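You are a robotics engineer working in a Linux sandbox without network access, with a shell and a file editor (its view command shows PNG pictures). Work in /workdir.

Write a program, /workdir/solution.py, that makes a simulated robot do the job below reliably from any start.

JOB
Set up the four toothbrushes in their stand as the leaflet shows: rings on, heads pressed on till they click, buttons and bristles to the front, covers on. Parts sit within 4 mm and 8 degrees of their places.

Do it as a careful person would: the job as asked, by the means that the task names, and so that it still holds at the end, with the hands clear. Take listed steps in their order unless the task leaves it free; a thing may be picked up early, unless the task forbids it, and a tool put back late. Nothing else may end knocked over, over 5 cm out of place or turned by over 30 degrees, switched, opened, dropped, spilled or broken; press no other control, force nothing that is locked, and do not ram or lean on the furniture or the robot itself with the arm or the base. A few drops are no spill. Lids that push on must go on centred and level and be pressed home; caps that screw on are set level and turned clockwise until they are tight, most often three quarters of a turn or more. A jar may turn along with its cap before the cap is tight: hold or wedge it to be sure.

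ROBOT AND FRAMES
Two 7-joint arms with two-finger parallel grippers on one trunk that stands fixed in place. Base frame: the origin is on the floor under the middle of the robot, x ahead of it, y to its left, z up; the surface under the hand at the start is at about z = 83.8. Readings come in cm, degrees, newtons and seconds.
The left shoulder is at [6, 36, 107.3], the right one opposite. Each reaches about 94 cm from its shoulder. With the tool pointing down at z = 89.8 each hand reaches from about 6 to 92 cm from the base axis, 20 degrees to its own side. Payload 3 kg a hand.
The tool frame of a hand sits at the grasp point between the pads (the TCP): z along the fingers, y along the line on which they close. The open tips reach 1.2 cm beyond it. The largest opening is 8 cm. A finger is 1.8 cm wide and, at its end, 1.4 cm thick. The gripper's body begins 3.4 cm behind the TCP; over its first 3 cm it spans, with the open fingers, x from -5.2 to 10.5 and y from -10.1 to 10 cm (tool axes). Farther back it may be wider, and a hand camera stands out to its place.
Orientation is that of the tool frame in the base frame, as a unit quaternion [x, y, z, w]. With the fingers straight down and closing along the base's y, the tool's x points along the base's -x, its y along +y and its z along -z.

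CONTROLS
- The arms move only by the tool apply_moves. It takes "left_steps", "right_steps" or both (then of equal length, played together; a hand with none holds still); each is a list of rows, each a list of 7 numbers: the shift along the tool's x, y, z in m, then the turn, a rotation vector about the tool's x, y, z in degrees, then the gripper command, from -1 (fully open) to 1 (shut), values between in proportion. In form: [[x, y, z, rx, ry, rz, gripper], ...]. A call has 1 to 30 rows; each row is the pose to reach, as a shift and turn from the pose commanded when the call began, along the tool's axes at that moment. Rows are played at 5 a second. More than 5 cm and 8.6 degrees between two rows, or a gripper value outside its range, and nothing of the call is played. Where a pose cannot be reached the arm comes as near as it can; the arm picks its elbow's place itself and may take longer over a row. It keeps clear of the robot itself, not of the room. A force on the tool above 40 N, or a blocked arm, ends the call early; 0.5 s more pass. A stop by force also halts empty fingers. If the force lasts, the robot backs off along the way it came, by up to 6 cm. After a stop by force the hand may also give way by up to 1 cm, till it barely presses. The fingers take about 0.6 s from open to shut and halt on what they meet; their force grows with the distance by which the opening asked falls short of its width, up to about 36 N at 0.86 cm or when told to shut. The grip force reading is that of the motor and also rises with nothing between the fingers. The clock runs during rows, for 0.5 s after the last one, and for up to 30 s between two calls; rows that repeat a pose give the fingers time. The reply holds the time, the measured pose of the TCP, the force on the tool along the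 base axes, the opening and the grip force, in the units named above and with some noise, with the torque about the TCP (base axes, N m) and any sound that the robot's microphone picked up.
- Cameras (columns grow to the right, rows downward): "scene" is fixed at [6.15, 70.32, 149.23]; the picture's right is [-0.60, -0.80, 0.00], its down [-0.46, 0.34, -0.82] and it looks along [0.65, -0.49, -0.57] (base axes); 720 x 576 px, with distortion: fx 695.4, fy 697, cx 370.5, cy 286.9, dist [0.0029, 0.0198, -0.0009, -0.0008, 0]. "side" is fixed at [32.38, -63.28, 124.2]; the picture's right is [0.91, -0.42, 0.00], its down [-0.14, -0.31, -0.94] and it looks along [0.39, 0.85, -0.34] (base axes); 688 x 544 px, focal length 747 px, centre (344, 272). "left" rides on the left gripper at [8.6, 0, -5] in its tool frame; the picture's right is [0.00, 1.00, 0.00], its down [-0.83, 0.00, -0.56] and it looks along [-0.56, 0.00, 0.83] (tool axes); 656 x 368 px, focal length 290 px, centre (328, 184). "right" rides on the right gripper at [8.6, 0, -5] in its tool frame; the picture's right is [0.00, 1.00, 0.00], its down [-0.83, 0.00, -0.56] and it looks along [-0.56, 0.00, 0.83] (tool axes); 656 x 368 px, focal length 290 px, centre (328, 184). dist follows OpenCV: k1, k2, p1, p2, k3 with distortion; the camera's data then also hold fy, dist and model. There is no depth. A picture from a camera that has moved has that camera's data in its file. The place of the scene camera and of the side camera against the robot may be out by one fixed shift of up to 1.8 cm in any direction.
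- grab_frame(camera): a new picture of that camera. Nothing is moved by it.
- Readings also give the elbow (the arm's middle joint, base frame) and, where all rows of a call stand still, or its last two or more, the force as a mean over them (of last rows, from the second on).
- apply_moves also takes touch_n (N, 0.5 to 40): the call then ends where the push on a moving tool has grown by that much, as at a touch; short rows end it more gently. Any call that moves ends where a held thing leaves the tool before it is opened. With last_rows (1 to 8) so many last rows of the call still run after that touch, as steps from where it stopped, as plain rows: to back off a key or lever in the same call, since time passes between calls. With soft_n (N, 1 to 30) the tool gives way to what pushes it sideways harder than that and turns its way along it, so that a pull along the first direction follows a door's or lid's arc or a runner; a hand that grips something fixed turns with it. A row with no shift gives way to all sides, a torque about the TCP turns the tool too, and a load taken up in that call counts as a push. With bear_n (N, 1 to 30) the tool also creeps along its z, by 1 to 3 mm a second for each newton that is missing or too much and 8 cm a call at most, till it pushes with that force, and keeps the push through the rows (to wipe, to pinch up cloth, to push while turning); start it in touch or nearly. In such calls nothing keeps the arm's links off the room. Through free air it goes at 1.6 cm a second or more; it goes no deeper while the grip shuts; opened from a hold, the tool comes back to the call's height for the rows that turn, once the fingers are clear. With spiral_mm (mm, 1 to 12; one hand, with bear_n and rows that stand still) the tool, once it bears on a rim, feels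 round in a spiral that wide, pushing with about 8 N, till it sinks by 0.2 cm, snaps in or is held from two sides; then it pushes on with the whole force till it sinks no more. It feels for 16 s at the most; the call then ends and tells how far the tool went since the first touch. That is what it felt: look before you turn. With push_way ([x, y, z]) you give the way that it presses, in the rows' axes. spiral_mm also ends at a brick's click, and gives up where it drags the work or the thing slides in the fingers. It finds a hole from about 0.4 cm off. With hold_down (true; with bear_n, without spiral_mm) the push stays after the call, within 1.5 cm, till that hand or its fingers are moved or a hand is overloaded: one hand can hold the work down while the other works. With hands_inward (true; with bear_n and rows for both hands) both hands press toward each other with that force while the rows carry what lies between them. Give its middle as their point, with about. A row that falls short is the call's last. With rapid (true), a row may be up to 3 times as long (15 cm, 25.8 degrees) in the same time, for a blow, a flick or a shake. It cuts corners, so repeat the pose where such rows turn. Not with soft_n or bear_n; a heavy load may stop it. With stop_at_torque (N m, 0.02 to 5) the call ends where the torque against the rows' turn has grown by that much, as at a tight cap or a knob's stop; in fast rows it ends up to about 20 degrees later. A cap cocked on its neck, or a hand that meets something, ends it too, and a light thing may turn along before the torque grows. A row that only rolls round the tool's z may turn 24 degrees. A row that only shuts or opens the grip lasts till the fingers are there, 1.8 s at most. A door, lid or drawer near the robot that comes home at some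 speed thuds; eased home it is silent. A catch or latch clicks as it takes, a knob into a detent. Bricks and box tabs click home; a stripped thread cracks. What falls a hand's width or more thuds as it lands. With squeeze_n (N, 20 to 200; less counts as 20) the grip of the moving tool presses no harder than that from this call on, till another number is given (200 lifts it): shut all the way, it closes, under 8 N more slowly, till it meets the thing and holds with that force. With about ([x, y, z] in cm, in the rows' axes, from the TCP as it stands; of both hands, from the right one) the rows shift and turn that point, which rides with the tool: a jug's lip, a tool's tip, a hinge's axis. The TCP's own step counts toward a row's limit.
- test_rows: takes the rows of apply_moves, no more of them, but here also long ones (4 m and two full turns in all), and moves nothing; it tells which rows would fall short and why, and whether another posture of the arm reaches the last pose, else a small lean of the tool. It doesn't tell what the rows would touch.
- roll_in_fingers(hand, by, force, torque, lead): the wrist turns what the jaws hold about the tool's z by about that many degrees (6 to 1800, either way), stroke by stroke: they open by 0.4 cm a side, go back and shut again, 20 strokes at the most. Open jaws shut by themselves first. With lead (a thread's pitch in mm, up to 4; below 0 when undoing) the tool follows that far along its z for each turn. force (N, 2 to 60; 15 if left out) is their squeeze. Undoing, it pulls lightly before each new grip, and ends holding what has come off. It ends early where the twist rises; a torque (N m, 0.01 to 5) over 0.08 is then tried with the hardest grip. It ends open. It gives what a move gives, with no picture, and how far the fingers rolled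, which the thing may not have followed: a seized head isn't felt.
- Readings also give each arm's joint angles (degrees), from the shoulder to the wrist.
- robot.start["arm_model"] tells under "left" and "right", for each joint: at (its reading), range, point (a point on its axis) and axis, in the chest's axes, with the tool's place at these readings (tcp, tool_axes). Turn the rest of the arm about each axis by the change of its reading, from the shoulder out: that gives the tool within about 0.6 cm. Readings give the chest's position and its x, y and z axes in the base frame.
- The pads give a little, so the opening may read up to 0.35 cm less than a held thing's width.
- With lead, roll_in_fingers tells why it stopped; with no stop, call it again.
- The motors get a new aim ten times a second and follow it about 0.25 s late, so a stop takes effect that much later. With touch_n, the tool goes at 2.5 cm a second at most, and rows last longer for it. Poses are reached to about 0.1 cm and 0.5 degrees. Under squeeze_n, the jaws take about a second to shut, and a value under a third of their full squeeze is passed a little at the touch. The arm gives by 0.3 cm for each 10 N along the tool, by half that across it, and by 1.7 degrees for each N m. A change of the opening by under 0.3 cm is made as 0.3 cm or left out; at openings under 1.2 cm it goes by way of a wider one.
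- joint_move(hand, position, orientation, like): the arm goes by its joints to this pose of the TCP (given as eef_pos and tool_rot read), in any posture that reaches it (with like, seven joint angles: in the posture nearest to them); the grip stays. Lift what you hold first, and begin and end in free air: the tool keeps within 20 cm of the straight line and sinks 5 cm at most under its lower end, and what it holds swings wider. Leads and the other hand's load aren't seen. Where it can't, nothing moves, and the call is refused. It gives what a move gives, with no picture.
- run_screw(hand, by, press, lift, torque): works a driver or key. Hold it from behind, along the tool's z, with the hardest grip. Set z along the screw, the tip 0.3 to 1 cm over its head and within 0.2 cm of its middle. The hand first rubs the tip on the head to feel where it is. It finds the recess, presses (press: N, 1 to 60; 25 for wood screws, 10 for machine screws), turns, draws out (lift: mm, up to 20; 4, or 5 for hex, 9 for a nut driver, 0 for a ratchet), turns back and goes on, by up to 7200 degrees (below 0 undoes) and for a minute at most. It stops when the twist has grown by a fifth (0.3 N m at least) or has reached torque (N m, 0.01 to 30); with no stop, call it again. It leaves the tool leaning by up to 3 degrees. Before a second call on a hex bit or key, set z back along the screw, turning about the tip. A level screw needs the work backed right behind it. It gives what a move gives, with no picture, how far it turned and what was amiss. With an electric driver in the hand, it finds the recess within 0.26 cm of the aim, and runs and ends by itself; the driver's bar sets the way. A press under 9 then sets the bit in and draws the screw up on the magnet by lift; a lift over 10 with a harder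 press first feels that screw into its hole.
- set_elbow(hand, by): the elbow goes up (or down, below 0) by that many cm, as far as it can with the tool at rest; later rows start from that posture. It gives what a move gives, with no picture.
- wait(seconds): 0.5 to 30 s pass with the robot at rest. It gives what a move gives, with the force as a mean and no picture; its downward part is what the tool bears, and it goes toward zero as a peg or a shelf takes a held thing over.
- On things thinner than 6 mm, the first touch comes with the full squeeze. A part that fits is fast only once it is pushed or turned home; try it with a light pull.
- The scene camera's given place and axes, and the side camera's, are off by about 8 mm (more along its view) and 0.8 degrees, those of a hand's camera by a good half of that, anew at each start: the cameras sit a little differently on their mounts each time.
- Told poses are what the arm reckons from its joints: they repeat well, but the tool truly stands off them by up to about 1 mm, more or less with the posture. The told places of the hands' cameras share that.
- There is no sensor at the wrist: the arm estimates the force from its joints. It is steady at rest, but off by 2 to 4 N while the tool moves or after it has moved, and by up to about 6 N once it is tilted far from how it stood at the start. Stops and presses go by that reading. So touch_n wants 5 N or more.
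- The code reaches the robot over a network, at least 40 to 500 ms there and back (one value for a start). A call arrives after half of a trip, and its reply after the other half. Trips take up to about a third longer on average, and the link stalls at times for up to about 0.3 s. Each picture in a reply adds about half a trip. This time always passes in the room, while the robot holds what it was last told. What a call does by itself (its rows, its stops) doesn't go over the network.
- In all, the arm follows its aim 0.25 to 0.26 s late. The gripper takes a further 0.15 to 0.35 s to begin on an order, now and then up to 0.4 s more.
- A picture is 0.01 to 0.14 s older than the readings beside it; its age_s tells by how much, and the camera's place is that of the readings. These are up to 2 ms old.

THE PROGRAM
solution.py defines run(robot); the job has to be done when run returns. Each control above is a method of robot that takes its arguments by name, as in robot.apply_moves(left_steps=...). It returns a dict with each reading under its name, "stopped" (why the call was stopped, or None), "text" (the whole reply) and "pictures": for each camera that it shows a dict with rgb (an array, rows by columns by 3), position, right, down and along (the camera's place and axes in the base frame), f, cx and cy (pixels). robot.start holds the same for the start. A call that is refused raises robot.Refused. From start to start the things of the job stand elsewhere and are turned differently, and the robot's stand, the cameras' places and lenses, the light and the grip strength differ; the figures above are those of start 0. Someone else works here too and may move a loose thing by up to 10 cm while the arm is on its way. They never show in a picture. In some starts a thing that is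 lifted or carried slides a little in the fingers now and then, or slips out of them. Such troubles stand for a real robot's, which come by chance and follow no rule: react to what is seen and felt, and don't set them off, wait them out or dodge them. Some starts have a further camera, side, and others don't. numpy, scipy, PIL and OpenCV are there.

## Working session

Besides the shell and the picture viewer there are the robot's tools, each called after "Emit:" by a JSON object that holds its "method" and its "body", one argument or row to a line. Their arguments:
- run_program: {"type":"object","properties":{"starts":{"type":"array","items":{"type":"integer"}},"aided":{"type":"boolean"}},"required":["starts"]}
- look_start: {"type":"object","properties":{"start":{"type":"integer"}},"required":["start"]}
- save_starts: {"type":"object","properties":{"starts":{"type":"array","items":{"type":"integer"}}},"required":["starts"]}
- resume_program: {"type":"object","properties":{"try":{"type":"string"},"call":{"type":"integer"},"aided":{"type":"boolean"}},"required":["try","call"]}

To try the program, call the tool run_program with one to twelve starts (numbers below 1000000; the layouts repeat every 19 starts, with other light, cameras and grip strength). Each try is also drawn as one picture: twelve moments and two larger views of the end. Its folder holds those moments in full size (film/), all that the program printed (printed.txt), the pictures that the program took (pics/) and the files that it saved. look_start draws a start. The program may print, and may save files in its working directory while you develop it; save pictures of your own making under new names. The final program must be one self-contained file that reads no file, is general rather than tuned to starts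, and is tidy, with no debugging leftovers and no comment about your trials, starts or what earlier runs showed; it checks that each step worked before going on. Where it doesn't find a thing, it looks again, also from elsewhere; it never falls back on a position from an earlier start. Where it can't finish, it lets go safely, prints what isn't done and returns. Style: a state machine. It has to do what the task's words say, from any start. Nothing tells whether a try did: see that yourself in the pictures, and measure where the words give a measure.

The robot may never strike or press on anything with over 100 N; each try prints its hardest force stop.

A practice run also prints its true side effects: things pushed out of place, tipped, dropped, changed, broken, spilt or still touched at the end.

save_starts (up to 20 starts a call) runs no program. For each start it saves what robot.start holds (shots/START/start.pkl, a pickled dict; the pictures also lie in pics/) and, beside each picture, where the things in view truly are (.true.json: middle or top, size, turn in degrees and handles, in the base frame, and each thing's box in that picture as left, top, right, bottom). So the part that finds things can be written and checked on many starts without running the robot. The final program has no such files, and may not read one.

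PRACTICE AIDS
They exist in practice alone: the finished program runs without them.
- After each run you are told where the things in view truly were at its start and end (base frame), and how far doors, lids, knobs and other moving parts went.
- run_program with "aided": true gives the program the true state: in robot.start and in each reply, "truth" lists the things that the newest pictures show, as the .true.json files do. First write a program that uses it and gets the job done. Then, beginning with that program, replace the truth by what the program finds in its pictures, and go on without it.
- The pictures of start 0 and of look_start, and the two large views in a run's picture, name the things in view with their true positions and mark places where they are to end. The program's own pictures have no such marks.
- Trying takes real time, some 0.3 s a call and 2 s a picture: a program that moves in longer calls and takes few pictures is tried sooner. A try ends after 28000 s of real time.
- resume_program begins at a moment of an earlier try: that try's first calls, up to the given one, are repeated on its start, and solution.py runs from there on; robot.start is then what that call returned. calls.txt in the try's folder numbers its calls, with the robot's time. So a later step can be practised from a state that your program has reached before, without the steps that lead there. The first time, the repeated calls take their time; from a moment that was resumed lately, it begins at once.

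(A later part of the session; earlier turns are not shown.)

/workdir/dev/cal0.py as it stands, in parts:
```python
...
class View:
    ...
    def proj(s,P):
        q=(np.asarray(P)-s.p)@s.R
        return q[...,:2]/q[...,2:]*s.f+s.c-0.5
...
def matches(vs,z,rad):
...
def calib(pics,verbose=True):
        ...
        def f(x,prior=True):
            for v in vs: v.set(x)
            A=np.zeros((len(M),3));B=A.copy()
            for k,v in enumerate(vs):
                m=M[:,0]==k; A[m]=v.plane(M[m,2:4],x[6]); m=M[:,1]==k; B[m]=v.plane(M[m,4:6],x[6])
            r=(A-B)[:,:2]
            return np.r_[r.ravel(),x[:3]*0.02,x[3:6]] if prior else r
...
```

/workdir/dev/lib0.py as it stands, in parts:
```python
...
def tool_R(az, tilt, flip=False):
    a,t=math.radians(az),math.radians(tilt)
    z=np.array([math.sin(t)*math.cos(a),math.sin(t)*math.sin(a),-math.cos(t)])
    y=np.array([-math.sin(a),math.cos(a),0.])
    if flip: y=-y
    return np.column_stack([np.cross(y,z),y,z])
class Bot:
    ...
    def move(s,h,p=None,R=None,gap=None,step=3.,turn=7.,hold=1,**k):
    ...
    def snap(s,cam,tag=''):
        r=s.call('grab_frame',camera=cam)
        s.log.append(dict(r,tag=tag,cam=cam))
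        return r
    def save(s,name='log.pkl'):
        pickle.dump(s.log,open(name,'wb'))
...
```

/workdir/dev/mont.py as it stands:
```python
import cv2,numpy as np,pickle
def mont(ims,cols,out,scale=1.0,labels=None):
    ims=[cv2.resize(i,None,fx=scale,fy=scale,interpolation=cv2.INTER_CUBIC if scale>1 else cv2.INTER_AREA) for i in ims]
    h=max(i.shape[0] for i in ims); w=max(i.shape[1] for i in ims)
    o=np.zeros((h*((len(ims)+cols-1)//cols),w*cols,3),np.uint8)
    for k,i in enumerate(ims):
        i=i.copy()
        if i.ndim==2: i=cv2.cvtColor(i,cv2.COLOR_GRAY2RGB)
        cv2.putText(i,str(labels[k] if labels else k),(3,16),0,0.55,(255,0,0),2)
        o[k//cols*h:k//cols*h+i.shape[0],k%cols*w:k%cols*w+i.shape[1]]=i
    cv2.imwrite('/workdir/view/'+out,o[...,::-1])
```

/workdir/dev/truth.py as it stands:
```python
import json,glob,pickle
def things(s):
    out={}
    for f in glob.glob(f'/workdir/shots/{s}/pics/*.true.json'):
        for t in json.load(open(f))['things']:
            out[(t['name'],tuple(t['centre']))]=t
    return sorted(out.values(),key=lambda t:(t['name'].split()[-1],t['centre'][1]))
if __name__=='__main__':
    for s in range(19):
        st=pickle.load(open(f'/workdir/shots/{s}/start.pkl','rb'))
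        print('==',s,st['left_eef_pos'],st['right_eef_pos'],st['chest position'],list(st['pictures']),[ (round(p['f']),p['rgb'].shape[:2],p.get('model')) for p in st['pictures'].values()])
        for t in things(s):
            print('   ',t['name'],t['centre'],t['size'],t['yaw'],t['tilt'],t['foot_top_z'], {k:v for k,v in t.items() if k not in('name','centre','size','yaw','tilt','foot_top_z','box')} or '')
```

```bash
cd /workdir
python3 dev/truth.py >/dev/null; python3 - <<'E'
import sys; sys.path.insert(0,'/workdir/dev')
from truth import things
import pickle
for s in (19,20,28,33):
    st=pickle.load(open(f'/workdir/shots/{s}/start.pkl','rb')); print(s,st['left_eef_pos'],list(st['pictures']))
    print([(t['name'][:7],t['centre'][:2],t['yaw']) for t in things(s) if 'handle' not in t['name']])
E
```

```text
19 [65.86, 21.71, 110.5] ['scene', 'right', 'left', 'side']
[('blue br', [66.1, -18.5], -91.0), ('blue br', [65.0, -13.8], 74.0), ('blue br', [66.2, -5.3], -91.0), ('blue br', [66.3, 1.3], -91.0), ('white b', [75.1, -12.0], -121.0), ('white b', [75.2, -5.5], -51.0), ('white b', [75.2, 1.2], -91.0), ('red mar', [65.5, 39.6], -89.0), ('orange ', [65.4, 46.2], -89.0), ('yellow ', [65.3, 52.8], -89.0), ('green m', [65.1, 59.4], -89.0), ('toothbr', [68.2, 21.4], -124.0)]
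20 [67.56, 16.58, 110.18] ['scene', 'right', 'left', 'side']
[('blue br', [69.0, -31.1], -93.0), ('blue br', [67.4, -26.0], -56.0), ('blue br', [67.6, -18.7], -160.0), ('blue br', [69.9, -11.3], -93.0), ('white b', [78.2, -24.9], -123.0), ('white b', [78.5, -18.4], -53.0), ('white b', [78.8, -11.7], -93.0), ('red mar', [70.0, 23.7], -85.0), ('orange ', [69.4, 30.3], -85.0), ('yellow ', [68.8, 36.9], -85.0), ('green m', [68.2, 43.4], -85.0), ('toothbr', [78.5, 7.2], -78.0)]
28 [51.15, 9.38, 116.26] ['scene', 'right', 'left', 'side']
[('blue br', [71.3, -33.0], -85.0), ('blue br', [70.0, -28.4], 101.0), ('blue br', [70.1, -19.9], -85.0), ('blue br', [69.5, -13.3], -85.0), ('white b', [79.6, -25.6], -115.0), ('white b', [79.0, -19.1], -45.0), ('white b', [78.3, -12.5], -85.0), ('red mar', [68.1, 23.9], -88.0), ('orange ', [67.9, 30.5], -88.0), ('yellow ', [67.7, 37.1], -88.0), ('green m', [67.6, 43.7], -88.0), ('toothbr', [73.9, 5.1], 2.0)]
33 [60.87, 30.45, 111.89] ['scene', 'right', 'left', 'side']
[('blue br', [74.8, -19.7], -89.0), ('blue br', [74.7, -13.1], -89.0), ('blue br', [74.7, -6.5], -89.0), ('blue br', [74.6, 0.1], -89.0), ('white b', [83.7, -13.0], -119.0), ('white b', [83.6, -6.4], -49.0), ('white b', [83.5, 0.2], -89.0), ('red mar', [71.5, 36.7], -90.0), ('orange ', [71.5, 43.3], -90.0), ('yellow ', [73.1, 51.1], -20.0), ('green m', [72.9, 58.1], 66.0), ('toothbr', [81.8, 17.9], -90.0)]
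```

```bash
cd /workdir; cat > solution.py <<'E'
import sys, os, io, contextlib
sys.path.insert(0,'/workdir/dev')
from lib0 import *
def run(robot):
    b=Bot(robot)
    with open('moves.txt','w') as f, contextlib.redirect_stdout(f):
        b.move('right',[48,-45,112],tool_R(0,0))
        for p,az,t in(([64,54,108],0,0),([66,42,108],-45,0),([68,30,107],0,-25),([66,18,107],45,0),([66,10,108],0,15)):
            b.move('left',p,tool_R(az,t),step=4.5,turn=8,hold=2); b.snap('left','cal')
        b.move('left',[48,50,112],tool_R(0,0),step=4.5)
        for p,az,t in(([64,-30,107],0,0),([66,-20,106],45,0),([68,-12,105],0,-25),([66,-4,106],-45,0),([66,2,107],0,15)):
            b.move('right',p,tool_R(az,t),step=4.5,turn=8,hold=2); b.snap('right','cal')
    b.save()
E
```

```text
(no output)
```

Emit:
{"method": "run_program", "body": {
  "starts": [1,2,5,9,12,15,17,18],
  "aided": true
}}

```text
start 1: the program ran to its end; ended at 29 s after 22 calls; force stops 0; side effects: none; picture: runs/005_start1/film.png
truly, at the start (base frame, cm): toothbrush stand middle [78.5, 7.2, 85.6], turned -78.0 degrees; teal toothbrush handle middle [78.3, 31.1, 92.0], turned -85.0 degrees; yellow marker ring middle [68.8, 36.9, 85.0], turned -85.0 degrees; blue brush cover middle [69.9, -11.3, 85.8], turned -93.0 degrees; black toothbrush handle middle [77.2, 44.3, 92.0], turned -85.0 degrees; red marker ring middle [70.0, 23.7, 85.0], turned -85.0 degrees; blue brush cover middle [67.6, -18.7, 85.8], turned -159.0 degrees; pink toothbrush handle middle [78.9, 24.5, 92.0], turned -85.0 degrees; green marker ring middle [68.2, 43.5, 85.0], turned -85.0 degrees; blue brush cover middle [67.4, -26.0, 85.8], turned -56.0 degrees; purple toothbrush handle middle [77.8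, 37.7, 92.0], turned -85.0 degrees; orange marker ring middle [69.4, 30.3, 85.0], turned -85.0 degrees; blue brush cover middle [69.0, -31.1, 85.8], turned -93.0 degrees; white brush head middle [78.8, -11.7, 88.2], turned -93.0 degrees; white brush head middle [78.5, -18.4, 88.2], turned -53.0 degrees; white brush head middle [78.2, -24.9, 88.2], turned -123.0 degrees
truly, at the end (base frame, cm): toothbrush stand middle [78.5, 7.2, 85.6], turned -78.0 degrees; teal toothbrush handle middle [78.3, 31.1, 92.0], turned -85.0 degrees; yellow marker ring middle [68.8, 36.9, 85.0], turned -85.0 degrees; blue brush cover middle [69.9, -11.3, 85.8], turned -93.0 degrees; black toothbrush handle middle [77.2, 44.3, 92.0], turned -85.0 degrees; red marker ring middle [70.0, 23.7, 85.0], turned -85.0 degrees; blue brush cover middle [67.6, -18.7, 85.8], turned -159.0 degrees; pink toothbrush handle middle [78.9, 24.5, 92.0], turned -85.0 degrees; green marker ring middle [68.2, 43.5, 85.0], turned -85.0 degrees; blue brush cover middle [67.4, -26.0, 85.8], turned -56.0 degrees; purple toothbrush handle middle [77.8, 37.7, 92.0], turned -85.0 degrees; orange marker ring middle [69.4, 30.3, 85.0], turned -85.0 degrees; blue brush cover middle [69.0, -31.1, 85.8], turned -93.0 degrees; white brush head middle [78.8, -11.7, 88.2], turned -93.0 degrees; white brush head middle [78.5, -18.4, 88.2], turned -53.0 degrees; white brush head middle [78.2, -24.9, 88.2], turned -123.0 degrees

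start 2: the program ran to its end; ended at 29 s after 22 calls; force stops 0; side effects: none; picture: runs/005_start2/film.png
truly, at the start (base frame, cm): toothbrush stand middle [81.7, 15.9, 85.6], turned -80.0 degrees; teal toothbrush handle middle [85.4, 40.9, 92.0], turned -90.0 degrees; yellow marker ring middle [76.4, 47.6, 85.0], turned -90.0 degrees; blue brush cover middle [72.7, -2.1, 85.8], turned -93.0 degrees; black toothbrush handle middle [85.4, 54.1, 92.0], turned -90.0 degrees; red marker ring middle [74.8, 33.0, 85.0], turned -53.0 degrees; blue brush cover middle [72.4, -8.7, 85.8], turned -93.0 degrees; pink toothbrush handle middle [85.3, 34.3, 92.0], turned -90.0 degrees; green marker ring middle [76.4, 54.2, 85.0], turned -90.0 degrees; blue brush cover middle [72.0, -15.3, 85.8], turned -93.0 degrees; purple toothbrush handle middle [85.4, 47.5, 92.0], turned -90.0 degrees; orange marker ring middle [76.4, 41.0, 85.0], turned -90.0 degrees; blue brush cover middle [71.7, -21.9, 85.8], turned -93.0 degrees; white brush head middle [81.6, -2.6, 88.2], turned -93.0 degrees; white brush head middle [81.3, -9.2, 88.2], turned -53.0 degrees; white brush head middle [81.0, -15.7, 88.2], turned -123.0 degrees
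truly, at the end (base frame, cm): toothbrush stand middle [81.7, 15.9, 85.6], turned -80.0 degrees; teal toothbrush handle middle [85.4, 40.9, 92.0], turned -90.0 degrees; yellow marker ring middle [76.4, 47.6, 85.0], turned -90.0 degrees; blue brush cover middle [72.7, -2.1, 85.8], turned -93.0 degrees; black toothbrush handle middle [85.4, 54.1, 92.0], turned -90.0 degrees; red marker ring middle [74.8, 33.0, 85.0], turned -53.0 degrees; blue brush cover middle [72.4, -8.7, 85.8], turned -93.0 degrees; pink toothbrush handle middle [85.3, 34.3, 92.0], turned -90.0 degrees; green marker ring middle [76.4, 54.2, 85.0], turned -90.0 degrees; blue brush cover middle [72.0, -15.3, 85.8], turned -93.0 degrees; purple toothbrush handle middle [85.4, 47.5, 92.0], turned -90.0 degrees; orange marker ring middle [76.4, 41.0, 85.0], turned -90.0 degrees; blue brush cover middle [71.7, -21.9, 85.8], turned -93.0 degrees; white brush head middle [81.6, -2.6, 88.2], turned -93.0 degrees; white brush head middle [81.3, -9.2, 88.2], turned -53.0 degrees; white brush head middle [81.0, -15.7, 88.2], turned -123.0 degrees

start 5: the program ran to its end; ended at 33 s after 22 calls; force stops 0; side effects: none; picture: runs/005_start5/film.png
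truly, at the start (base frame, cm): toothbrush stand middle [75.7, 27.5, 85.6], turned -71.0 degrees; teal toothbrush handle middle [77.0, 51.6, 92.0], turned -98.0 degrees; yellow marker ring middle [69.0, 59.3, 85.0], turned -98.0 degrees; blue brush cover middle [70.6, 10.6, 85.8], turned -96.0 degrees; black toothbrush handle middle [78.8, 64.6, 92.0], turned -98.0 degrees; red marker ring middle [67.2, 46.2, 85.0], turned -98.0 degrees; blue brush cover middle [69.9, 4.0, 85.8], turned -96.0 degrees; pink toothbrush handle middle [76.2, 45.0, 92.0], turned -98.0 degrees; green marker ring middle [69.9, 65.8, 85.0], turned -98.0 degrees; blue brush cover middle [69.2, -2.6, 85.8], turned -96.0 degrees; purple toothbrush handle middle [77.9, 58.1, 92.0], turned -98.0 degrees; orange marker ring middle [68.1, 52.8, 85.0], turned -98.0 degrees; blue brush cover middle [68.5, -9.1, 85.8], turned -96.0 degrees; white brush head middle [79.5, 9.6, 88.2], turned -96.0 degrees; white brush head middle [78.8, 3.0, 88.2], turned -56.0 degrees; white brush head middle [78.1, -3.5, 88.2], turned -126.0 degrees
truly, at the end (base frame, cm): toothbrush stand middle [75.7, 27.5, 85.6], turned -71.0 degrees; teal toothbrush handle middle [77.0, 51.6, 92.0], turned -98.0 degrees; yellow marker ring middle [69.0, 59.3, 85.0], turned -98.0 degrees; blue brush cover middle [70.6, 10.6, 85.8], turned -96.0 degrees; black toothbrush handle middle [78.8, 64.6, 92.0], turned -98.0 degrees; red marker ring middle [67.2, 46.2, 85.0], turned -98.0 degrees; blue brush cover middle [69.9, 4.0, 85.8], turned -96.0 degrees; pink toothbrush handle middle [76.2, 45.0, 92.0], turned -98.0 degrees; green marker ring middle [69.9, 65.8, 85.0], turned -98.0 degrees; blue brush cover middle [69.2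, -2.6, 85.8], turned -96.0 degrees; purple toothbrush handle middle [77.9, 58.1, 92.0], turned -98.0 degrees; orange marker ring middle [68.1, 52.8, 85.0], turned -98.0 degrees; blue brush cover middle [68.5, -9.1, 85.8], turned -96.0 degrees; white brush head middle [79.5, 9.6, 88.2], turned -96.0 degrees; white brush head middle [78.8, 3.0, 88.2], turned -56.0 degrees; white brush head middle [78.1, -3.5, 88.2], turned -126.0 degrees

start 9: the program ran to its end; ended at 29 s after 22 calls; force stops 0; side effects: none; picture: runs/005_start9/film.png
truly, at the start (base frame, cm): toothbrush stand middle [73.9, 5.1, 85.6], turned 2.0 degrees; teal toothbrush handle middle [76.9, 30.7, 92.0], turned -88.0 degrees; yellow marker ring middle [67.7, 37.1, 85.0], turned -88.0 degrees; blue brush cover middle [69.5, -13.3, 85.8], turned -85.0 degrees; black toothbrush handle middle [76.6, 43.9, 92.0], turned -88.0 degrees; red marker ring middle [68.1, 23.9, 85.0], turned -88.0 degrees; blue brush cover middle [70.1, -19.9, 85.8], turned -85.0 degrees; pink toothbrush handle middle [77.1, 24.1, 92.0], turned -88.0 degrees; green marker ring middle [67.6, 43.7, 85.0], turned -88.0 degrees; blue brush cover middle [70.0, -28.5, 85.8], turned 101.0 degrees; purple toothbrush handle middle [76.7, 37.3, 92.0], turned -88.0 degrees; orange marker ring middle [67.9, 30.5, 85.0], turned -88.0 degrees; blue brush cover middle [71.3, -33.0, 85.8], turned -85.0 degrees; white brush head middle [78.3, -12.5, 88.2], turned -85.0 degrees; white brush head middle [79.0, -19.1, 88.2], turned -45.0 degrees; white brush head middle [79.6, -25.6, 88.2], turned -115.0 degrees
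truly, at the end (base frame, cm): toothbrush stand middle [73.9, 5.1, 85.6], turned 2.0 degrees; teal toothbrush handle middle [76.9, 30.7, 92.0], turned -88.0 degrees; yellow marker ring middle [67.7, 37.1, 85.0], turned -88.0 degrees; blue brush cover middle [69.5, -13.3, 85.8], turned -85.0 degrees; black toothbrush handle middle [76.6, 43.9, 92.0], turned -88.0 degrees; red marker ring middle [68.1, 23.9, 85.0], turned -88.0 degrees; blue brush cover middle [70.1, -19.9, 85.8], turned -85.0 degrees; pink toothbrush handle middle [77.1, 24.1, 92.0], turned -88.0 degrees; green marker ring middle [67.6, 43.7, 85.0], turned -88.0 degrees; blue brush cover middle [70.0, -28.5, 85.8], turned 101.0 degrees; purple toothbrush handle middle [76.7, 37.3, 92.0], turned -88.0 degrees; orange marker ring middle [67.9, 30.5, 85.0], turned -88.0 degrees; blue brush cover middle [71.3, -33.0, 85.8], turned -85.0 degrees; white brush head middle [78.3, -12.5, 88.2], turned -85.0 degrees; white brush head middle [79.0, -19.1, 88.2], turned -45.0 degrees; white brush head middle [79.6, -25.6, 88.2], turned -115.0 degrees

start 12: the program ran to its end; ended at 33 s after 22 calls; force stops 0; side effects: none; picture: runs/005_start12/film.png
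truly, at the start (base frame, cm): toothbrush stand middle [74.6, 21.4, 85.6], turned -60.0 degrees; teal toothbrush handle middle [76.5, 50.1, 92.0], turned -87.0 degrees; yellow marker ring middle [67.2, 56.1, 85.0], turned -87.0 degrees; blue brush cover middle [70.6, 3.3, 85.8], turned -93.0 degrees; black toothbrush handle middle [75.8, 63.2, 92.0], turned -87.0 degrees; red marker ring middle [67.9, 43.0, 85.0], turned -87.0 degrees; blue brush cover middle [70.2, -3.3, 85.8], turned -93.0 degrees; pink toothbrush handle middle [76.9, 43.5, 92.0], turned -87.0 degrees; green marker ring middle [66.2, 60.6, 85.0], turned 110.0 degrees; blue brush cover middle [67.8, -11.2, 85.8], turned -55.0 degrees; purple toothbrush handle middle [76.2, 56.7, 92.0], turned -87.0 degrees; orange marker ring middle [65.7, 48.7, 85.0], turned -16.0 degrees; blue brush cover middle [68.0, -18.2, 85.8], turned 133.0 degrees; white brush head middle [79.5, 2.8, 88.2], turned -93.0 degrees; white brush head middle [79.2, -3.9, 88.2], turned -53.0 degrees; white brush head middle [78.8, -10.3, 88.2], turned -123.0 degrees
truly, at the end (base frame, cm): toothbrush stand middle [74.6, 21.4, 85.6], turned -60.0 degrees; teal toothbrush handle middle [76.5, 50.1, 92.0], turned -87.0 degrees; yellow marker ring middle [67.2, 56.1, 85.0], turned -87.0 degrees; blue brush cover middle [70.6, 3.3, 85.8], turned -93.0 degrees; black toothbrush handle middle [75.8, 63.2, 92.0], turned -87.0 degrees; red marker ring middle [67.9, 43.0, 85.0], turned -87.0 degrees; blue brush cover middle [70.2, -3.3, 85.8], turned -93.0 degrees; pink toothbrush handle middle [76.9, 43.5, 92.0], turned -87.0 degrees; green marker ring middle [66.2, 60.6, 85.0], turned 110.0 degrees; blue brush cover middle [67.8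, -11.2, 85.8], turned -55.0 degrees; purple toothbrush handle middle [76.2, 56.7, 92.0], turned -87.0 degrees; orange marker ring middle [65.7, 48.7, 85.0], turned -16.0 degrees; blue brush cover middle [68.0, -18.2, 85.8], turned 133.0 degrees; white brush head middle [79.5, 2.8, 88.2], turned -93.0 degrees; white brush head middle [79.2, -3.9, 88.2], turned -53.0 degrees; white brush head middle [78.8, -10.3, 88.2], turned -123.0 degrees

start 15: the program ran to its end; ended at 33 s after 22 calls; force stops 0; side effects: none; picture: runs/005_start15/film.png
truly, at the start (base frame, cm): toothbrush stand middle [80.5, 5.0, 85.6], turned -91.0 degrees; teal toothbrush handle middle [82.1, 30.9, 92.0], turned -86.0 degrees; yellow marker ring middle [72.7, 36.8, 85.0], turned -86.0 degrees; blue brush cover middle [73.1, -12.9, 85.8], turned -81.0 degrees; black toothbrush handle middle [81.2, 44.0, 92.0], turned -86.0 degrees; red marker ring middle [73.7, 23.6, 85.0], turned -86.0 degrees; blue brush cover middle [74.1, -19.4, 85.8], turned -81.0 degrees; pink toothbrush handle middle [82.6, 24.3, 92.0], turned -86.0 degrees; green marker ring middle [74.1, 43.0, 85.0], turned -155.0 degrees; blue brush cover middle [75.1, -25.9, 85.8], turned -81.0 degrees; purple toothbrush handle middle [81.7, 37.5, 92.0], turned -86.0 degrees; orange marker ring middle [73.2, 30.2, 85.0], turned -86.0 degrees; blue brush cover middle [78.0, -34.1, 85.8], turned 52.0 degrees; white brush head middle [81.9, -11.5, 88.2], turned -81.0 degrees; white brush head middle [82.9, -18.1, 88.2], turned -41.0 degrees; white brush head middle [83.9, -24.5, 88.2], turned -111.0 degrees
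truly, at the end (base frame, cm): toothbrush stand middle [80.5, 5.0, 85.6], turned -91.0 degrees; teal toothbrush handle middle [82.1, 30.9, 92.0], turned -86.0 degrees; yellow marker ring middle [72.7, 36.8, 85.0], turned -86.0 degrees; blue brush cover middle [73.1, -12.9, 85.8], turned -81.0 degrees; black toothbrush handle middle [81.2, 44.0, 92.0], turned -86.0 degrees; red marker ring middle [73.7, 23.6, 85.0], turned -86.0 degrees; blue brush cover middle [74.1, -19.4, 85.8], turned -81.0 degrees; pink toothbrush handle middle [82.6, 24.3, 92.0], turned -86.0 degrees; green marker ring middle [74.1, 43.0, 85.0], turned -155.0 degrees; blue brush cover middle [75.1, -25.9, 85.8], turned -81.0 degrees; purple toothbrush handle middle [81.7, 37.5, 92.0], turned -86.0 degrees; orange marker ring middle [73.2, 30.2, 85.0], turned -86.0 degrees; blue brush cover middle [78.0, -34.1, 85.8], turned 52.0 degrees; white brush head middle [81.9, -11.5, 88.2], turned -81.0 degrees; white brush head middle [82.9, -18.1, 88.2], turned -41.0 degrees; white brush head middle [83.9, -24.5, 88.2], turned -111.0 degrees

start 17: the program ran to its end; ended at 29 s after 22 calls; force stops 0; side effects: none; picture: runs/005_start17/film.png
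truly, at the start (base frame, cm): toothbrush stand middle [78.5, 11.9, 85.6], turned -76.0 degrees; teal toothbrush handle middle [82.4, 35.2, 92.0], turned -101.0 degrees; yellow marker ring middle [74.9, 43.4, 85.0], turned -101.0 degrees; blue brush cover middle [74.1, -6.8, 85.8], turned -86.0 degrees; black toothbrush handle middle [85.0, 48.2, 92.0], turned -101.0 degrees; red marker ring middle [70.6, 29.7, 85.0], turned -50.0 degrees; blue brush cover middle [74.6, -13.3, 85.8], turned -86.0 degrees; pink toothbrush handle middle [81.1, 28.7, 92.0], turned -101.0 degrees; green marker ring middle [76.1, 49.9, 85.0], turned -101.0 degrees; blue brush cover middle [75.1, -19.9, 85.8], turned -86.0 degrees; purple toothbrush handle middle [83.7, 41.7, 92.0], turned -101.0 degrees; orange marker ring middle [71.4, 35.6, 85.0], turned -143.0 degrees; blue brush cover middle [75.6, -26.5, 85.8], turned -86.0 degrees; white brush head middle [83.0, -6.1, 88.2], turned -86.0 degrees; white brush head middle [83.5, -12.7, 88.2], turned -46.0 degrees; white brush head middle [84.0, -19.2, 88.2], turned -116.0 degrees
truly, at the end (base frame, cm): toothbrush stand middle [78.5, 11.9, 85.6], turned -76.0 degrees; teal toothbrush handle middle [82.4, 35.2, 92.0], turned -101.0 degrees; yellow marker ring middle [74.9, 43.4, 85.0], turned -101.0 degrees; blue brush cover middle [74.1, -6.8, 85.8], turned -86.0 degrees; black toothbrush handle middle [85.0, 48.2, 92.0], turned -101.0 degrees; red marker ring middle [70.6, 29.7, 85.0], turned -50.0 degrees; blue brush cover middle [74.6, -13.3, 85.8], turned -86.0 degrees; pink toothbrush handle middle [81.1, 28.7, 92.0], turned -101.0 degrees; green marker ring middle [76.1, 49.9, 85.0], turned -101.0 degrees; blue brush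 cover middle [75.1, -19.9, 85.8], turned -86.0 degrees; purple toothbrush handle middle [83.7, 41.7, 92.0], turned -101.0 degrees; orange marker ring middle [71.4, 35.6, 85.0], turned -143.0 degrees; blue brush cover middle [75.6, -26.5, 85.8], turned -86.0 degrees; white brush head middle [83.0, -6.1, 88.2], turned -86.0 degrees; white brush head middle [83.5, -12.7, 88.2], turned -46.0 degrees; white brush head middle [84.0, -19.2, 88.2], turned -116.0 degrees

start 18: the program ran to its end; ended at 32 s after 22 calls; force stops 0; side effects: none; picture: runs/005_start18/film.png
truly, at the start (base frame, cm): toothbrush stand middle [83.3, 6.0, 85.6], turned -82.0 degrees; teal toothbrush handle middle [82.2, 30.9, 92.0], turned -93.0 degrees; yellow marker ring middle [73.6, 38.0, 85.0], turned -93.0 degrees; blue brush cover middle [75.5, -10.8, 85.8], turned -89.0 degrees; black toothbrush handle middle [82.9, 44.0, 92.0], turned -93.0 degrees; red marker ring middle [72.8, 24.8, 85.0], turned -93.0 degrees; blue brush cover middle [75.6, -17.4, 85.8], turned -89.0 degrees; pink toothbrush handle middle [81.8, 24.3, 92.0], turned -93.0 degrees; green marker ring middle [73.9, 44.6, 85.0], turned -93.0 degrees; blue brush cover middle [75.7, -24.0, 85.8], turned -89.0 degrees; purple toothbrush handle middle [82.5, 37.5, 92.0], turned -93.0 degrees; orange marker ring middle [73.2, 31.4, 85.0], turned -93.0 degrees; blue brush cover middle [74.0, -29.0, 85.8], turned -6.0 degrees; white brush head middle [84.5, -10.7, 88.2], turned -89.0 degrees; white brush head middle [84.5, -17.4, 88.2], turned -49.0 degrees; white brush head middle [84.6, -23.9, 88.2], turned -119.0 degrees
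truly, at the end (base frame, cm): toothbrush stand middle [83.3, 6.0, 85.6], turned -82.0 degrees; teal toothbrush handle middle [82.2, 30.9, 92.0], turned -93.0 degrees; yellow marker ring middle [73.6, 38.0, 85.0], turned -93.0 degrees; blue brush cover middle [75.5, -10.8, 85.8], turned -89.0 degrees; black toothbrush handle middle [82.9, 44.0, 92.0], turned -93.0 degrees; red marker ring middle [72.8, 24.8, 85.0], turned -93.0 degrees; blue brush cover middle [75.6, -17.4, 85.8], turned -89.0 degrees; pink toothbrush handle middle [81.8, 24.3, 92.0], turned -93.0 degrees; green marker ring middle [73.9, 44.6, 85.0], turned -93.0 degrees; blue brush cover middle [75.7, -24.0, 85.8], turned -89.0 degrees; purple toothbrush handle middle [82.5, 37.5, 92.0], turned -93.0 degrees; orange marker ring middle [73.2, 31.4, 85.0], turned -93.0 degrees; blue brush cover middle [74.0, -29.0, 85.8], turned -6.0 degrees; white brush head middle [84.5, -10.7, 88.2], turned -89.0 degrees; white brush head middle [84.5, -17.4, 88.2], turned -49.0 degrees; white brush head middle [84.6, -23.9, 88.2], turned -119.0 degrees
```

```bash
cd /workdir; ls runs; cat runs/*start9/moves.txt | cut -c1-170
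```

```text
002_start0
003_start0
005_start1
005_start12
005_start15
005_start17
005_start18
005_start2
005_start5
005_start9
move right t=1.6 err [-0.03 -0.05  0.  ] 0.0 F [2.4, 2.0, 1.4] gap 7.99 0.0 stop None q [-1.6, -22.9, -9.4, 134.9, -3.9, 67.8, -8.8]
move left t=4.4 err [-0.03  0.04  0.04] 0.11 F [-0.1, -1.3, 0.0] gap 7.99 0.0 stop None q [-9.1, 9.9, -8.8, 104.5, 1.7, 65.7, -18.3]
move left t=6.8 err [-0.06 -0.03  0.01] 0.16 F [-0.1, 1.1, 0.8] gap 7.99 0.0 stop None q [-4.7, 9.0, -1.0, 105.6, -0.1, 65.4, -50.7]
move left t=9.3 err [ 0.05  0.01 -0.05] 0.17 F [-0.1, 0.9, 0.5] gap 7.99 0.1 stop None q [5.5, 32.0, -1.1, 70.6, 2.7, 102.2, 4.4]
move left t=11.9 err [-0.05 -0.03  0.02] 0.12 F [-0.1, -0.4, 0.9] gap 7.99 0.0 stop None q [19.4, 13.5, -2.9, 100.9, 0.7, 65.5, 61.2]
move left t=14.2 err [0.09 0.   0.  ] 0.13 F [0.1, -0.2, -1.3] gap 7.99 0.1 stop None q [22.0, 11.2, 2.8, 106.7, -9.0, 48.7, 29.9]
move left t=17.2 err [-0.01  0.08  0.03] 0.32 F [-0.8, -1.3, 0.2] gap 7.99 0.0 stop None q [1.8, -21.3, -18.2, 132.5, -6.9, 67.9, -12.9]
move right t=19.2 err [ 0.08 -0.03 -0.05] 0.0 F [1.3, 0.0, -1.8] gap 7.99 0.2 stop None q [6.1, 6.3, -0.3, 110.9, 0.0, 62.9, 5.9]
move right t=21.6 err [-0.01 -0.04  0.02] 0.12 F [-0.4, -0.8, 0.9] gap 7.99 0.1 stop None q [9.0, 13.1, 6.4, 103.1, -1.7, 64.0, -29.0]
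move right t=24.1 err [ 0.    0.06 -0.04] 0.21 F [0.5, 0.7, 0.4] gap 7.99 0.1 stop None q [16.3, 42.4, 3.9, 56.7, 5.7, 104.4, 20.1]
move right t=26.7 err [-0.03 -0.04  0.05] 0.28 F [0.6, -0.1, 0.3] gap 7.99 0.1 stop None q [30.1, 24.0, -2.6, 87.0, 1.4, 69.1, 72.1]
move right t=29.1 err [-0.02  0.04  0.07] 0.35 F [1.1, 1.6, 2.5] gap 7.99 0.1 stop None q [32.2, 22.3, 2.2, 91.7, -11.7, 54.2, 40.0]
```

```bash
cd /workdir; mkdir -p src
cat > src/00_head.py <<'E'
"""Sets up four electric toothbrushes in their stand: handles, rings, heads, covers.

Lengths are in cm and angles in degrees. Poses are 4 x 4 matrices. The frame of a part has
its origin in the middle of its foot, z up its axis and x towards its front.
"""
import itertools
import math

import cv2
import numpy as np
from scipy.optimize import least_squares, linear_sum_assignment
from scipy.spatial import ConvexHull
from scipy.spatial.transform import Rotation

UP = np.array([0.0, 0.0, 1.0])


# --------------------------------------------------------------------------- poses

def pose(position=(0, 0, 0), rotation=None):
    result = np.eye(4)
    result[:3, 3] = position
    if rotation is not None:
        result[:3, :3] = rotation
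    return result


def turn(vector):
    return Rotation.from_rotvec(vector, degrees=True).as_matrix()


def turn_vector(rotation):
    return Rotation.from_matrix(rotation[:3, :3]).as_rotvec(degrees=True)


def upright(position, yaw=0.0):
    return pose(position, turn(UP * yaw))


def inverse(frame):
    return pose(-frame[:3, :3].T @ frame[:3, 3], frame[:3, :3].T)


def apply(frame, points):
    return np.asarray(points, float) @ frame[:3, :3].T + frame[:3, 3]


def shifted(frame, by):
    return pose(frame[:3, 3] + by, frame[:3, :3])


def raised(frame, by):
    return shifted(frame, UP * by)


def norm(vector):
    return np.linalg.norm(vector, axis=-1)


def wrap(angle, period=360.0):
    return (angle + period / 2) % period - period / 2


def bearing(vector):
    return math.degrees(math.atan2(vector[1], vector[0]))


def heading(angle):
    return np.array([math.cos(math.radians(angle)), math.sin(math.radians(angle)), 0.0])


def yaw_of(frame):
    return bearing(frame[:3, 0])


def lean_of(frame):
    return math.degrees(math.acos(np.clip(frame[2, 2], -1.0, 1.0)))


def apart(first, second):
    """Distance and angle between two poses."""
    return norm(first[:3, 3] - second[:3, 3]), norm(turn_vector(inverse(first) @ second))


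def tool_pose(position, azimuth, pitch=0.0):
    """Fingers down, raised by `pitch` towards `azimuth`; the hand's camera is behind them."""
    along = heading(azimuth) * math.sin(math.radians(pitch)) - UP * math.cos(math.radians(pitch))
    closing = heading(azimuth + 90)
    return pose(position, np.column_stack([np.cross(closing, along), closing, along]))


def ramp(value, low, high):
    return np.clip((value - low) / (high - low), 0.0, 1.0)

E
cat > dev/try_cal.py <<'E'
import sys,pickle,glob,time; sys.path.insert(0,'/workdir/dev')
from cal0 import *
out={}
for d in sorted(glob.glob('/workdir/runs/005_*')):
    L=pickle.load(open(d+'/log.pkl','rb'))
    for c in('left','right'):
        t=time.time(); x=calib([l['pictures'][c] for l in L if l['cam']==c],False); out[d,c]=x
        print(d[-7:],c,x[:3].round(3),np.degrees(x[3:6]).round(3),x[6].round(3),round(time.time()-t,1))
pickle.dump(out,open('/workdir/dev/cal005.pkl','wb'))
E
python3 dev/try_cal.py; python3 - <<'E'
import sys; sys.path.insert(0,'dev')
from mont import *
ims=[]
for s in (2,9,17):
    L=pickle.load(open(f'runs/005_start{s}/log.pkl','rb')); ims+=[l['pictures'][l['cam']]['rgb'] for l in L]
mont(ims,5,'a.png',0.55)
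E
```

```text
_start1 left [-0.368  0.247  0.126] [-0.473  0.33  -0.041] 83.874 2.9
_start1 right [-0.108 -0.059 -0.865] [ 0.137  0.107 -0.186] 83.879 3.1
start12 left [-0.606 -0.048  0.757] [-0.152 -0.636 -0.155] 83.842 3.1
start12 right [ 0.185 -0.346 -1.146] [-0.158 -0.193  0.12 ] 83.809 3.1
start15 left [-0.293 -0.074 -0.143] [ 0.074 -0.213 -0.647] 83.867 2.6
start15 right [ 0.264 -0.007 -0.716] [-0.01   0.024 -0.214] 83.999 3.0
start17 left [ 0.077 -0.317 -1.155] [-0.379  0.312 -0.199] 83.742 2.5
start17 right [ 0.33  -0.142  0.732] [ 0.068 -0.015 -0.001] 83.87 2.9
start18 left [-0.085 -0.242  0.195] [-0.098  0.046  0.047] 83.924 2.7
start18 right [ 0.513  0.359 -0.53 ] [ 0.062 -0.156  0.738] 83.806 3.1
_start2 left [ 0.033 -0.146 -0.129] [ 0.234 -0.157 -0.059] 83.945 2.9
_start2 right [-0.039 -0.224  0.375] [ 0.148 -0.211 -0.148] 83.941 3.0
_start5 left [-0.12   0.364 -0.459] [ 0.119 -0.438  0.185] 83.925 2.8
_start5 right [-0.286  0.279 -0.295] [ 0.24  -0.051  0.117] 83.882 3.3
_start9 left [-0.152  0.046 -0.642] [ 0.104 -0.262 -0.092] 83.88 2.7
_start9 right [ 0.605 -0.015 -0.043] [-0.276 -0.444  0.167] 83.799 3.1
```

View /workdir/view/a.png

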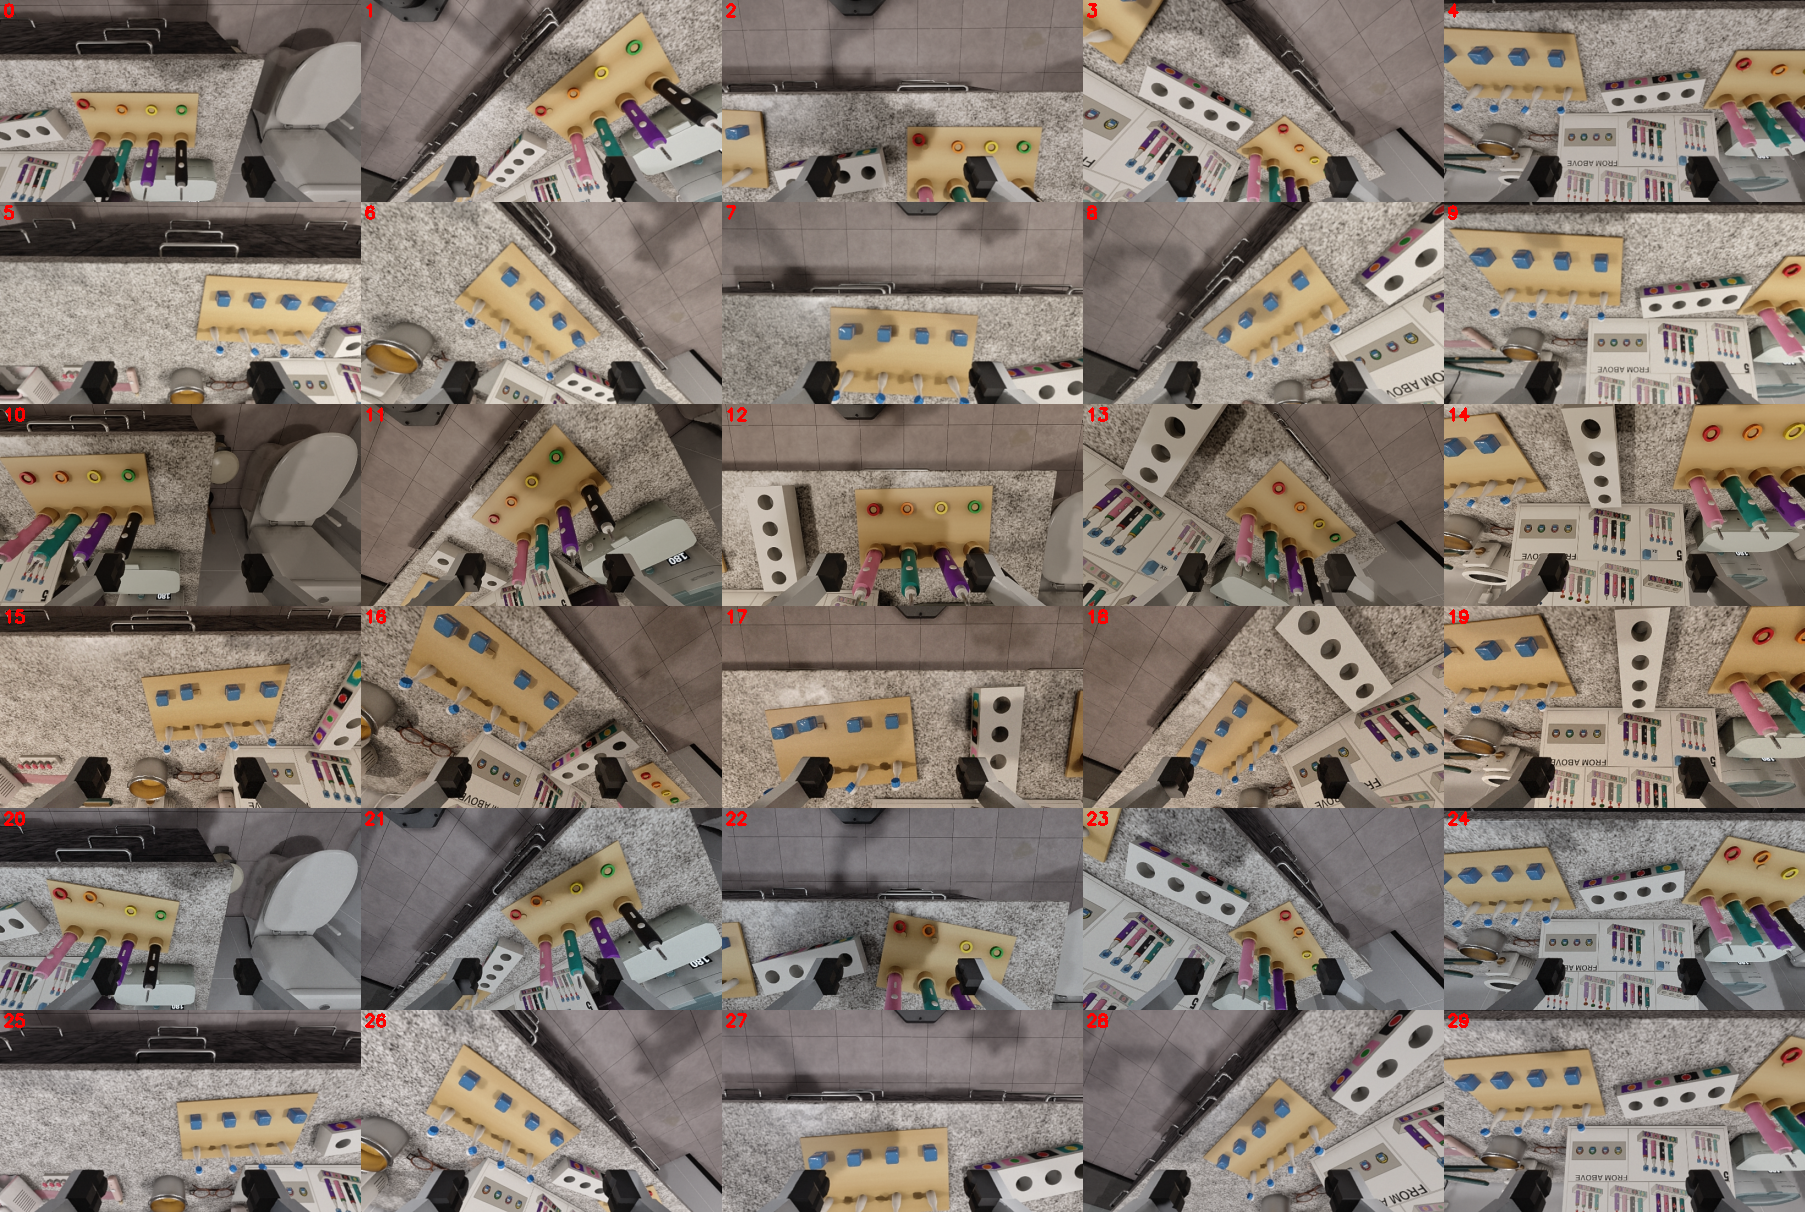

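```bash
cd /workdir; cat > dev/colstat.py <<'E'
import sys,pickle,glob,collections; sys.path.insert(0,'/workdir/dev')
from cal0 import *
C=pickle.load(open('/workdir/dev/cal005.pkl','rb'))
S=collections.defaultdict(list)
for d in sorted(glob.glob('/workdir/runs/005_*')):
    L=pickle.load(open(d+'/log.pkl','rb'))
    for c in('left','right'):
        vs=[View(l['pictures'][c],C[d,c]) for l in L if l['cam']==c]
        M=matches(vs,C[d,c][6],3)
        col=np.array([vs[int(m[0])].rgb[max(0,int(m[3])-3):int(m[3])+4,max(0,int(m[2])-3):int(m[2])+4].reshape(-1,3).mean(0) for m in M])
        g=np.median(col/col.mean(1,keepdims=True),0); lev=np.median(col.mean(1))
        print(d[-7:],c,g.round(3),lev.round(0),[int(np.median(col[M[:,0]==k].mean(1))) for k in range(4) if (M[:,0]==k).any()])
        T={(t['name'],tuple(t['centre'])):t for l in L for t in l['truth']}.values()
        for v in vs:
            hsv=cv2.cvtColor((v.rgb/g/lev*0.5).astype(np.float32),cv2.COLOR_RGB2HSV)
            def add(n,P):
                P=np.array(P); q=(P-v.p)@v.R; uv=np.round(v.proj(P)).astype(int)
                ok=(q[:,2]>0)&(uv[:,0]>3)&(uv[:,0]<652)&(uv[:,1]>3)&(uv[:,1]<262)&(np.linalg.norm(q,axis=1)<40)
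                S[n]+=list(hsv[uv[ok,1],uv[ok,0]])
            for t in T:
                p=np.array(t['centre']); a=np.radians(t['yaw']-90); f=np.array([np.cos(a),np.sin(a),0]); s=np.array([-f[1],f[0],0]); U=np.array([0,0,1.])
                n=t['name'].split()[0]
                if 'handle' in t['name']: add(n,[p+U*z+s*k+f*0.9 for z in(-3,0,3,3.8) for k in(-.8,.8)])
                if 'ring' in t['name']: add(n,[p+U*.45+1.04*np.array([np.cos(b),np.sin(b),0]) for b in np.arange(0,6.2,.5)]); add('tray',[p-U*.35+2.6*np.array([np.cos(b),np.sin(b),0]) for b in np.arange(0,6.2,.5)])
                if 'cover' in t['name']: add('covertop',[p+U*1.3+s*i+f*j for i in(-.6,0,.6) for j in(-.6,0,.6)]); add('coverside',[p+U*z+s*i for i in(-.6,0,.6) for z in(-.6,0)])
                if 'head' in t['name']: add('bristle',[p+U*(2.9+z)+f*.8+s*i for i in(-.25,.25) for z in(-.25,.25)]); add('white',[p+U*z for z in(-3,-2,-1)])
                if 'stand' in t['name']:
                    add('standtop',[p+U*1.85+s*i+f*j for i in(-9,-5,0,5,9) for j in(-2.5,2.5)]); add('hole',[p+U*1.85+s*i+f*j for i in(-7.5,-2.5,2.5,7.5) for j in(-.8,0,.8)])
                    if (v.p-p)@f>12:
                        for i,(a,b) in zip((-7.5,-2.5,2.5,7.5),(('teal','yellow'),('black','red'),('pink','green'),('purple','orange'))):
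                            add('L'+a,[p+f*3.5+s*(i+k) for k in(-1.4,1.4)]); add('L'+b,[p+f*3.5+s*i+U*0.05])
for n,a in sorted(S.items()):
    a=np.array(a); h=a[:,0]; m=np.degrees(np.angle(np.exp(1j*np.radians(h)).mean())); h=(h-m+180)%360-180+m
    q=[3,15,50,85,97]
    print(f'{n:10s} {len(a):5d} H',np.percentile(h,q).round(0),'S',np.percentile(a[:,1],q).round(2),'V',np.percentile(a[:,2],q).round(2))
E
python3 dev/colstat.py
```

```text
_start1 left [1.037 1.008 0.954] 150.0 [143, 156, 156, 130]
_start1 right [1.047 0.997 0.957] 137.0 [151, 125, 131, 129]
start12 left [1.032 1.004 0.964] 142.0 [144, 145, 145, 129]
start12 right [1.066 0.993 0.941] 138.0 [140, 135, 130, 136]
start15 left [1.028 1.008 0.964] 132.0 [135, 141, 112, 127]
start15 right [1.046 1.005 0.949] 169.0 [178, 159, 169, 161]
start17 left [1.004 1.    0.997] 143.0 [151, 148, 117, 137]
start17 right [1.033 0.994 0.973] 163.0 [165, 166, 158, 149]
start18 left [1.039 0.998 0.963] 150.0 [151, 164, 145, 140]
start18 right [1.033 1.003 0.964] 169.0 [176, 160, 157, 180]
_start2 left [1.054 0.997 0.949] 154.0 [154, 170, 131, 157]
_start2 right [1.056 1.004 0.94 ] 172.0 [177, 170, 157, 163]
_start5 left [1.037 0.998 0.965] 140.0 [137, 141, 146, 137]
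_start5 right [1.047 0.998 0.955] 145.0 [148, 146, 136, 138]
_start9 left [1.105 1.003 0.891] 121.0 [113, 134, 129, 115]
_start9 right [1.11  0.999 0.891] 136.0 [145, 123, 138, 129]
Lblack        56 H [-90. -47.   7.  69. 119.] S [0.03 0.05 0.09 0.2  0.33] V [0.03 0.04 0.05 0.05 0.06]
Lgreen        26 H [119. 121. 123. 124. 126.] S [0.63 0.69 0.73 0.76 0.79] V [0.21 0.22 0.23 0.26 0.28]
Lorange       28 H [20. 21. 22. 23. 25.] S [0.8  0.83 0.86 0.88 0.88] V [0.35 0.36 0.39 0.44 0.46]
Lpink         52 H [-29. -27. -25. -23. -22.] S [0.43 0.44 0.45 0.47 0.48] V [0.36 0.37 0.4  0.44 0.45]
Lpurple       55 H [-92. -91. -88. -85. -83.] S [0.72 0.74 0.77 0.79 0.81] V [0.22 0.23 0.24 0.28 0.31]
Lred          29 H [-3. -2. -1.  0.  2.] S [0.78 0.82 0.84 0.85 0.87] V [0.27 0.28 0.31 0.34 0.35]
Lteal         50 H [165. 176. 177. 179. 181.] S [0.7  0.75 0.78 0.81 0.85] V [0.12 0.18 0.21 0.24 0.26]
Lyellow       25 H [45. 47. 49. 50. 51.] S [0.72 0.77 0.83 0.87 0.89] V [0.31 0.36 0.39 0.44 0.46]
black         78 H [-124.    4.   23.   34.   51.] S [0.04 0.12 0.29 0.51 0.63] V [0.05 0.06 0.09 0.12 0.28]
bristle      265 H [-150. -149. -148. -146. -144.] S [0.57 0.69 0.78 0.84 0.89] V [0.32 0.34 0.41 0.51 0.67]
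coverside    894 H [-151. -150. -148. -145. -140.] S [0.3  0.42 0.54 0.59 0.62] V [0.32 0.35 0.47 0.54 0.62]
covertop    1331 H [-152. -151. -150. -149. -148.] S [0.42 0.51 0.57 0.61 0.63] V [0.45 0.47 0.51 0.54 0.59]
green        239 H [ 97. 111. 124. 128. 130.] S [0.42 0.47 0.54 0.65 0.71] V [0.32 0.38 0.49 0.53 0.57]
hole         392 H [19. 31. 41. 52. 74.] S [0.02 0.06 0.09 0.15 0.25] V [0.06 0.16 0.21 0.25 0.32]
orange       422 H [26. 28. 31. 34. 35.] S [0.47 0.58 0.67 0.79 0.84] V [0.44 0.52 0.64 0.68 0.75]
pink         128 H [-30. -28. -24. -16.  -1.] S [0.22 0.32 0.38 0.43 0.47] V [0.44 0.47 0.52 0.58 0.64]
purple        98 H [-93. -85. -80. -68. -41.] S [0.14 0.5  0.7  0.76 0.78] V [0.23 0.27 0.34 0.4  0.6 ]
red          455 H [-4. -3. -0.  8. 18.] S [0.4  0.56 0.69 0.8  0.85] V [0.36 0.44 0.53 0.6  0.66]
standtop     323 H [-179. -164. -153. -145. -136.] S [0.02 0.02 0.04 0.05 0.09] V [0.54 0.61 0.67 0.7  0.76]
teal          98 H [116. 160. 173. 178. 181.] S [0.13 0.37 0.68 0.77 0.81] V [0.22 0.25 0.31 0.36 0.44]
tray        1358 H [36. 38. 40. 43. 45.] S [0.23 0.27 0.33 0.41 0.49] V [0.4  0.47 0.58 0.62 0.67]
white        221 H [23. 30. 35. 40. 51.] S [0.03 0.05 0.09 0.16 0.2 ] V [0.4  0.44 0.5  0.55 0.6 ]
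yellow       328 H [49. 51. 54. 56. 57.] S [0.48 0.53 0.61 0.7  0.76] V [0.48 0.57 0.66 0.71 0.78]
```

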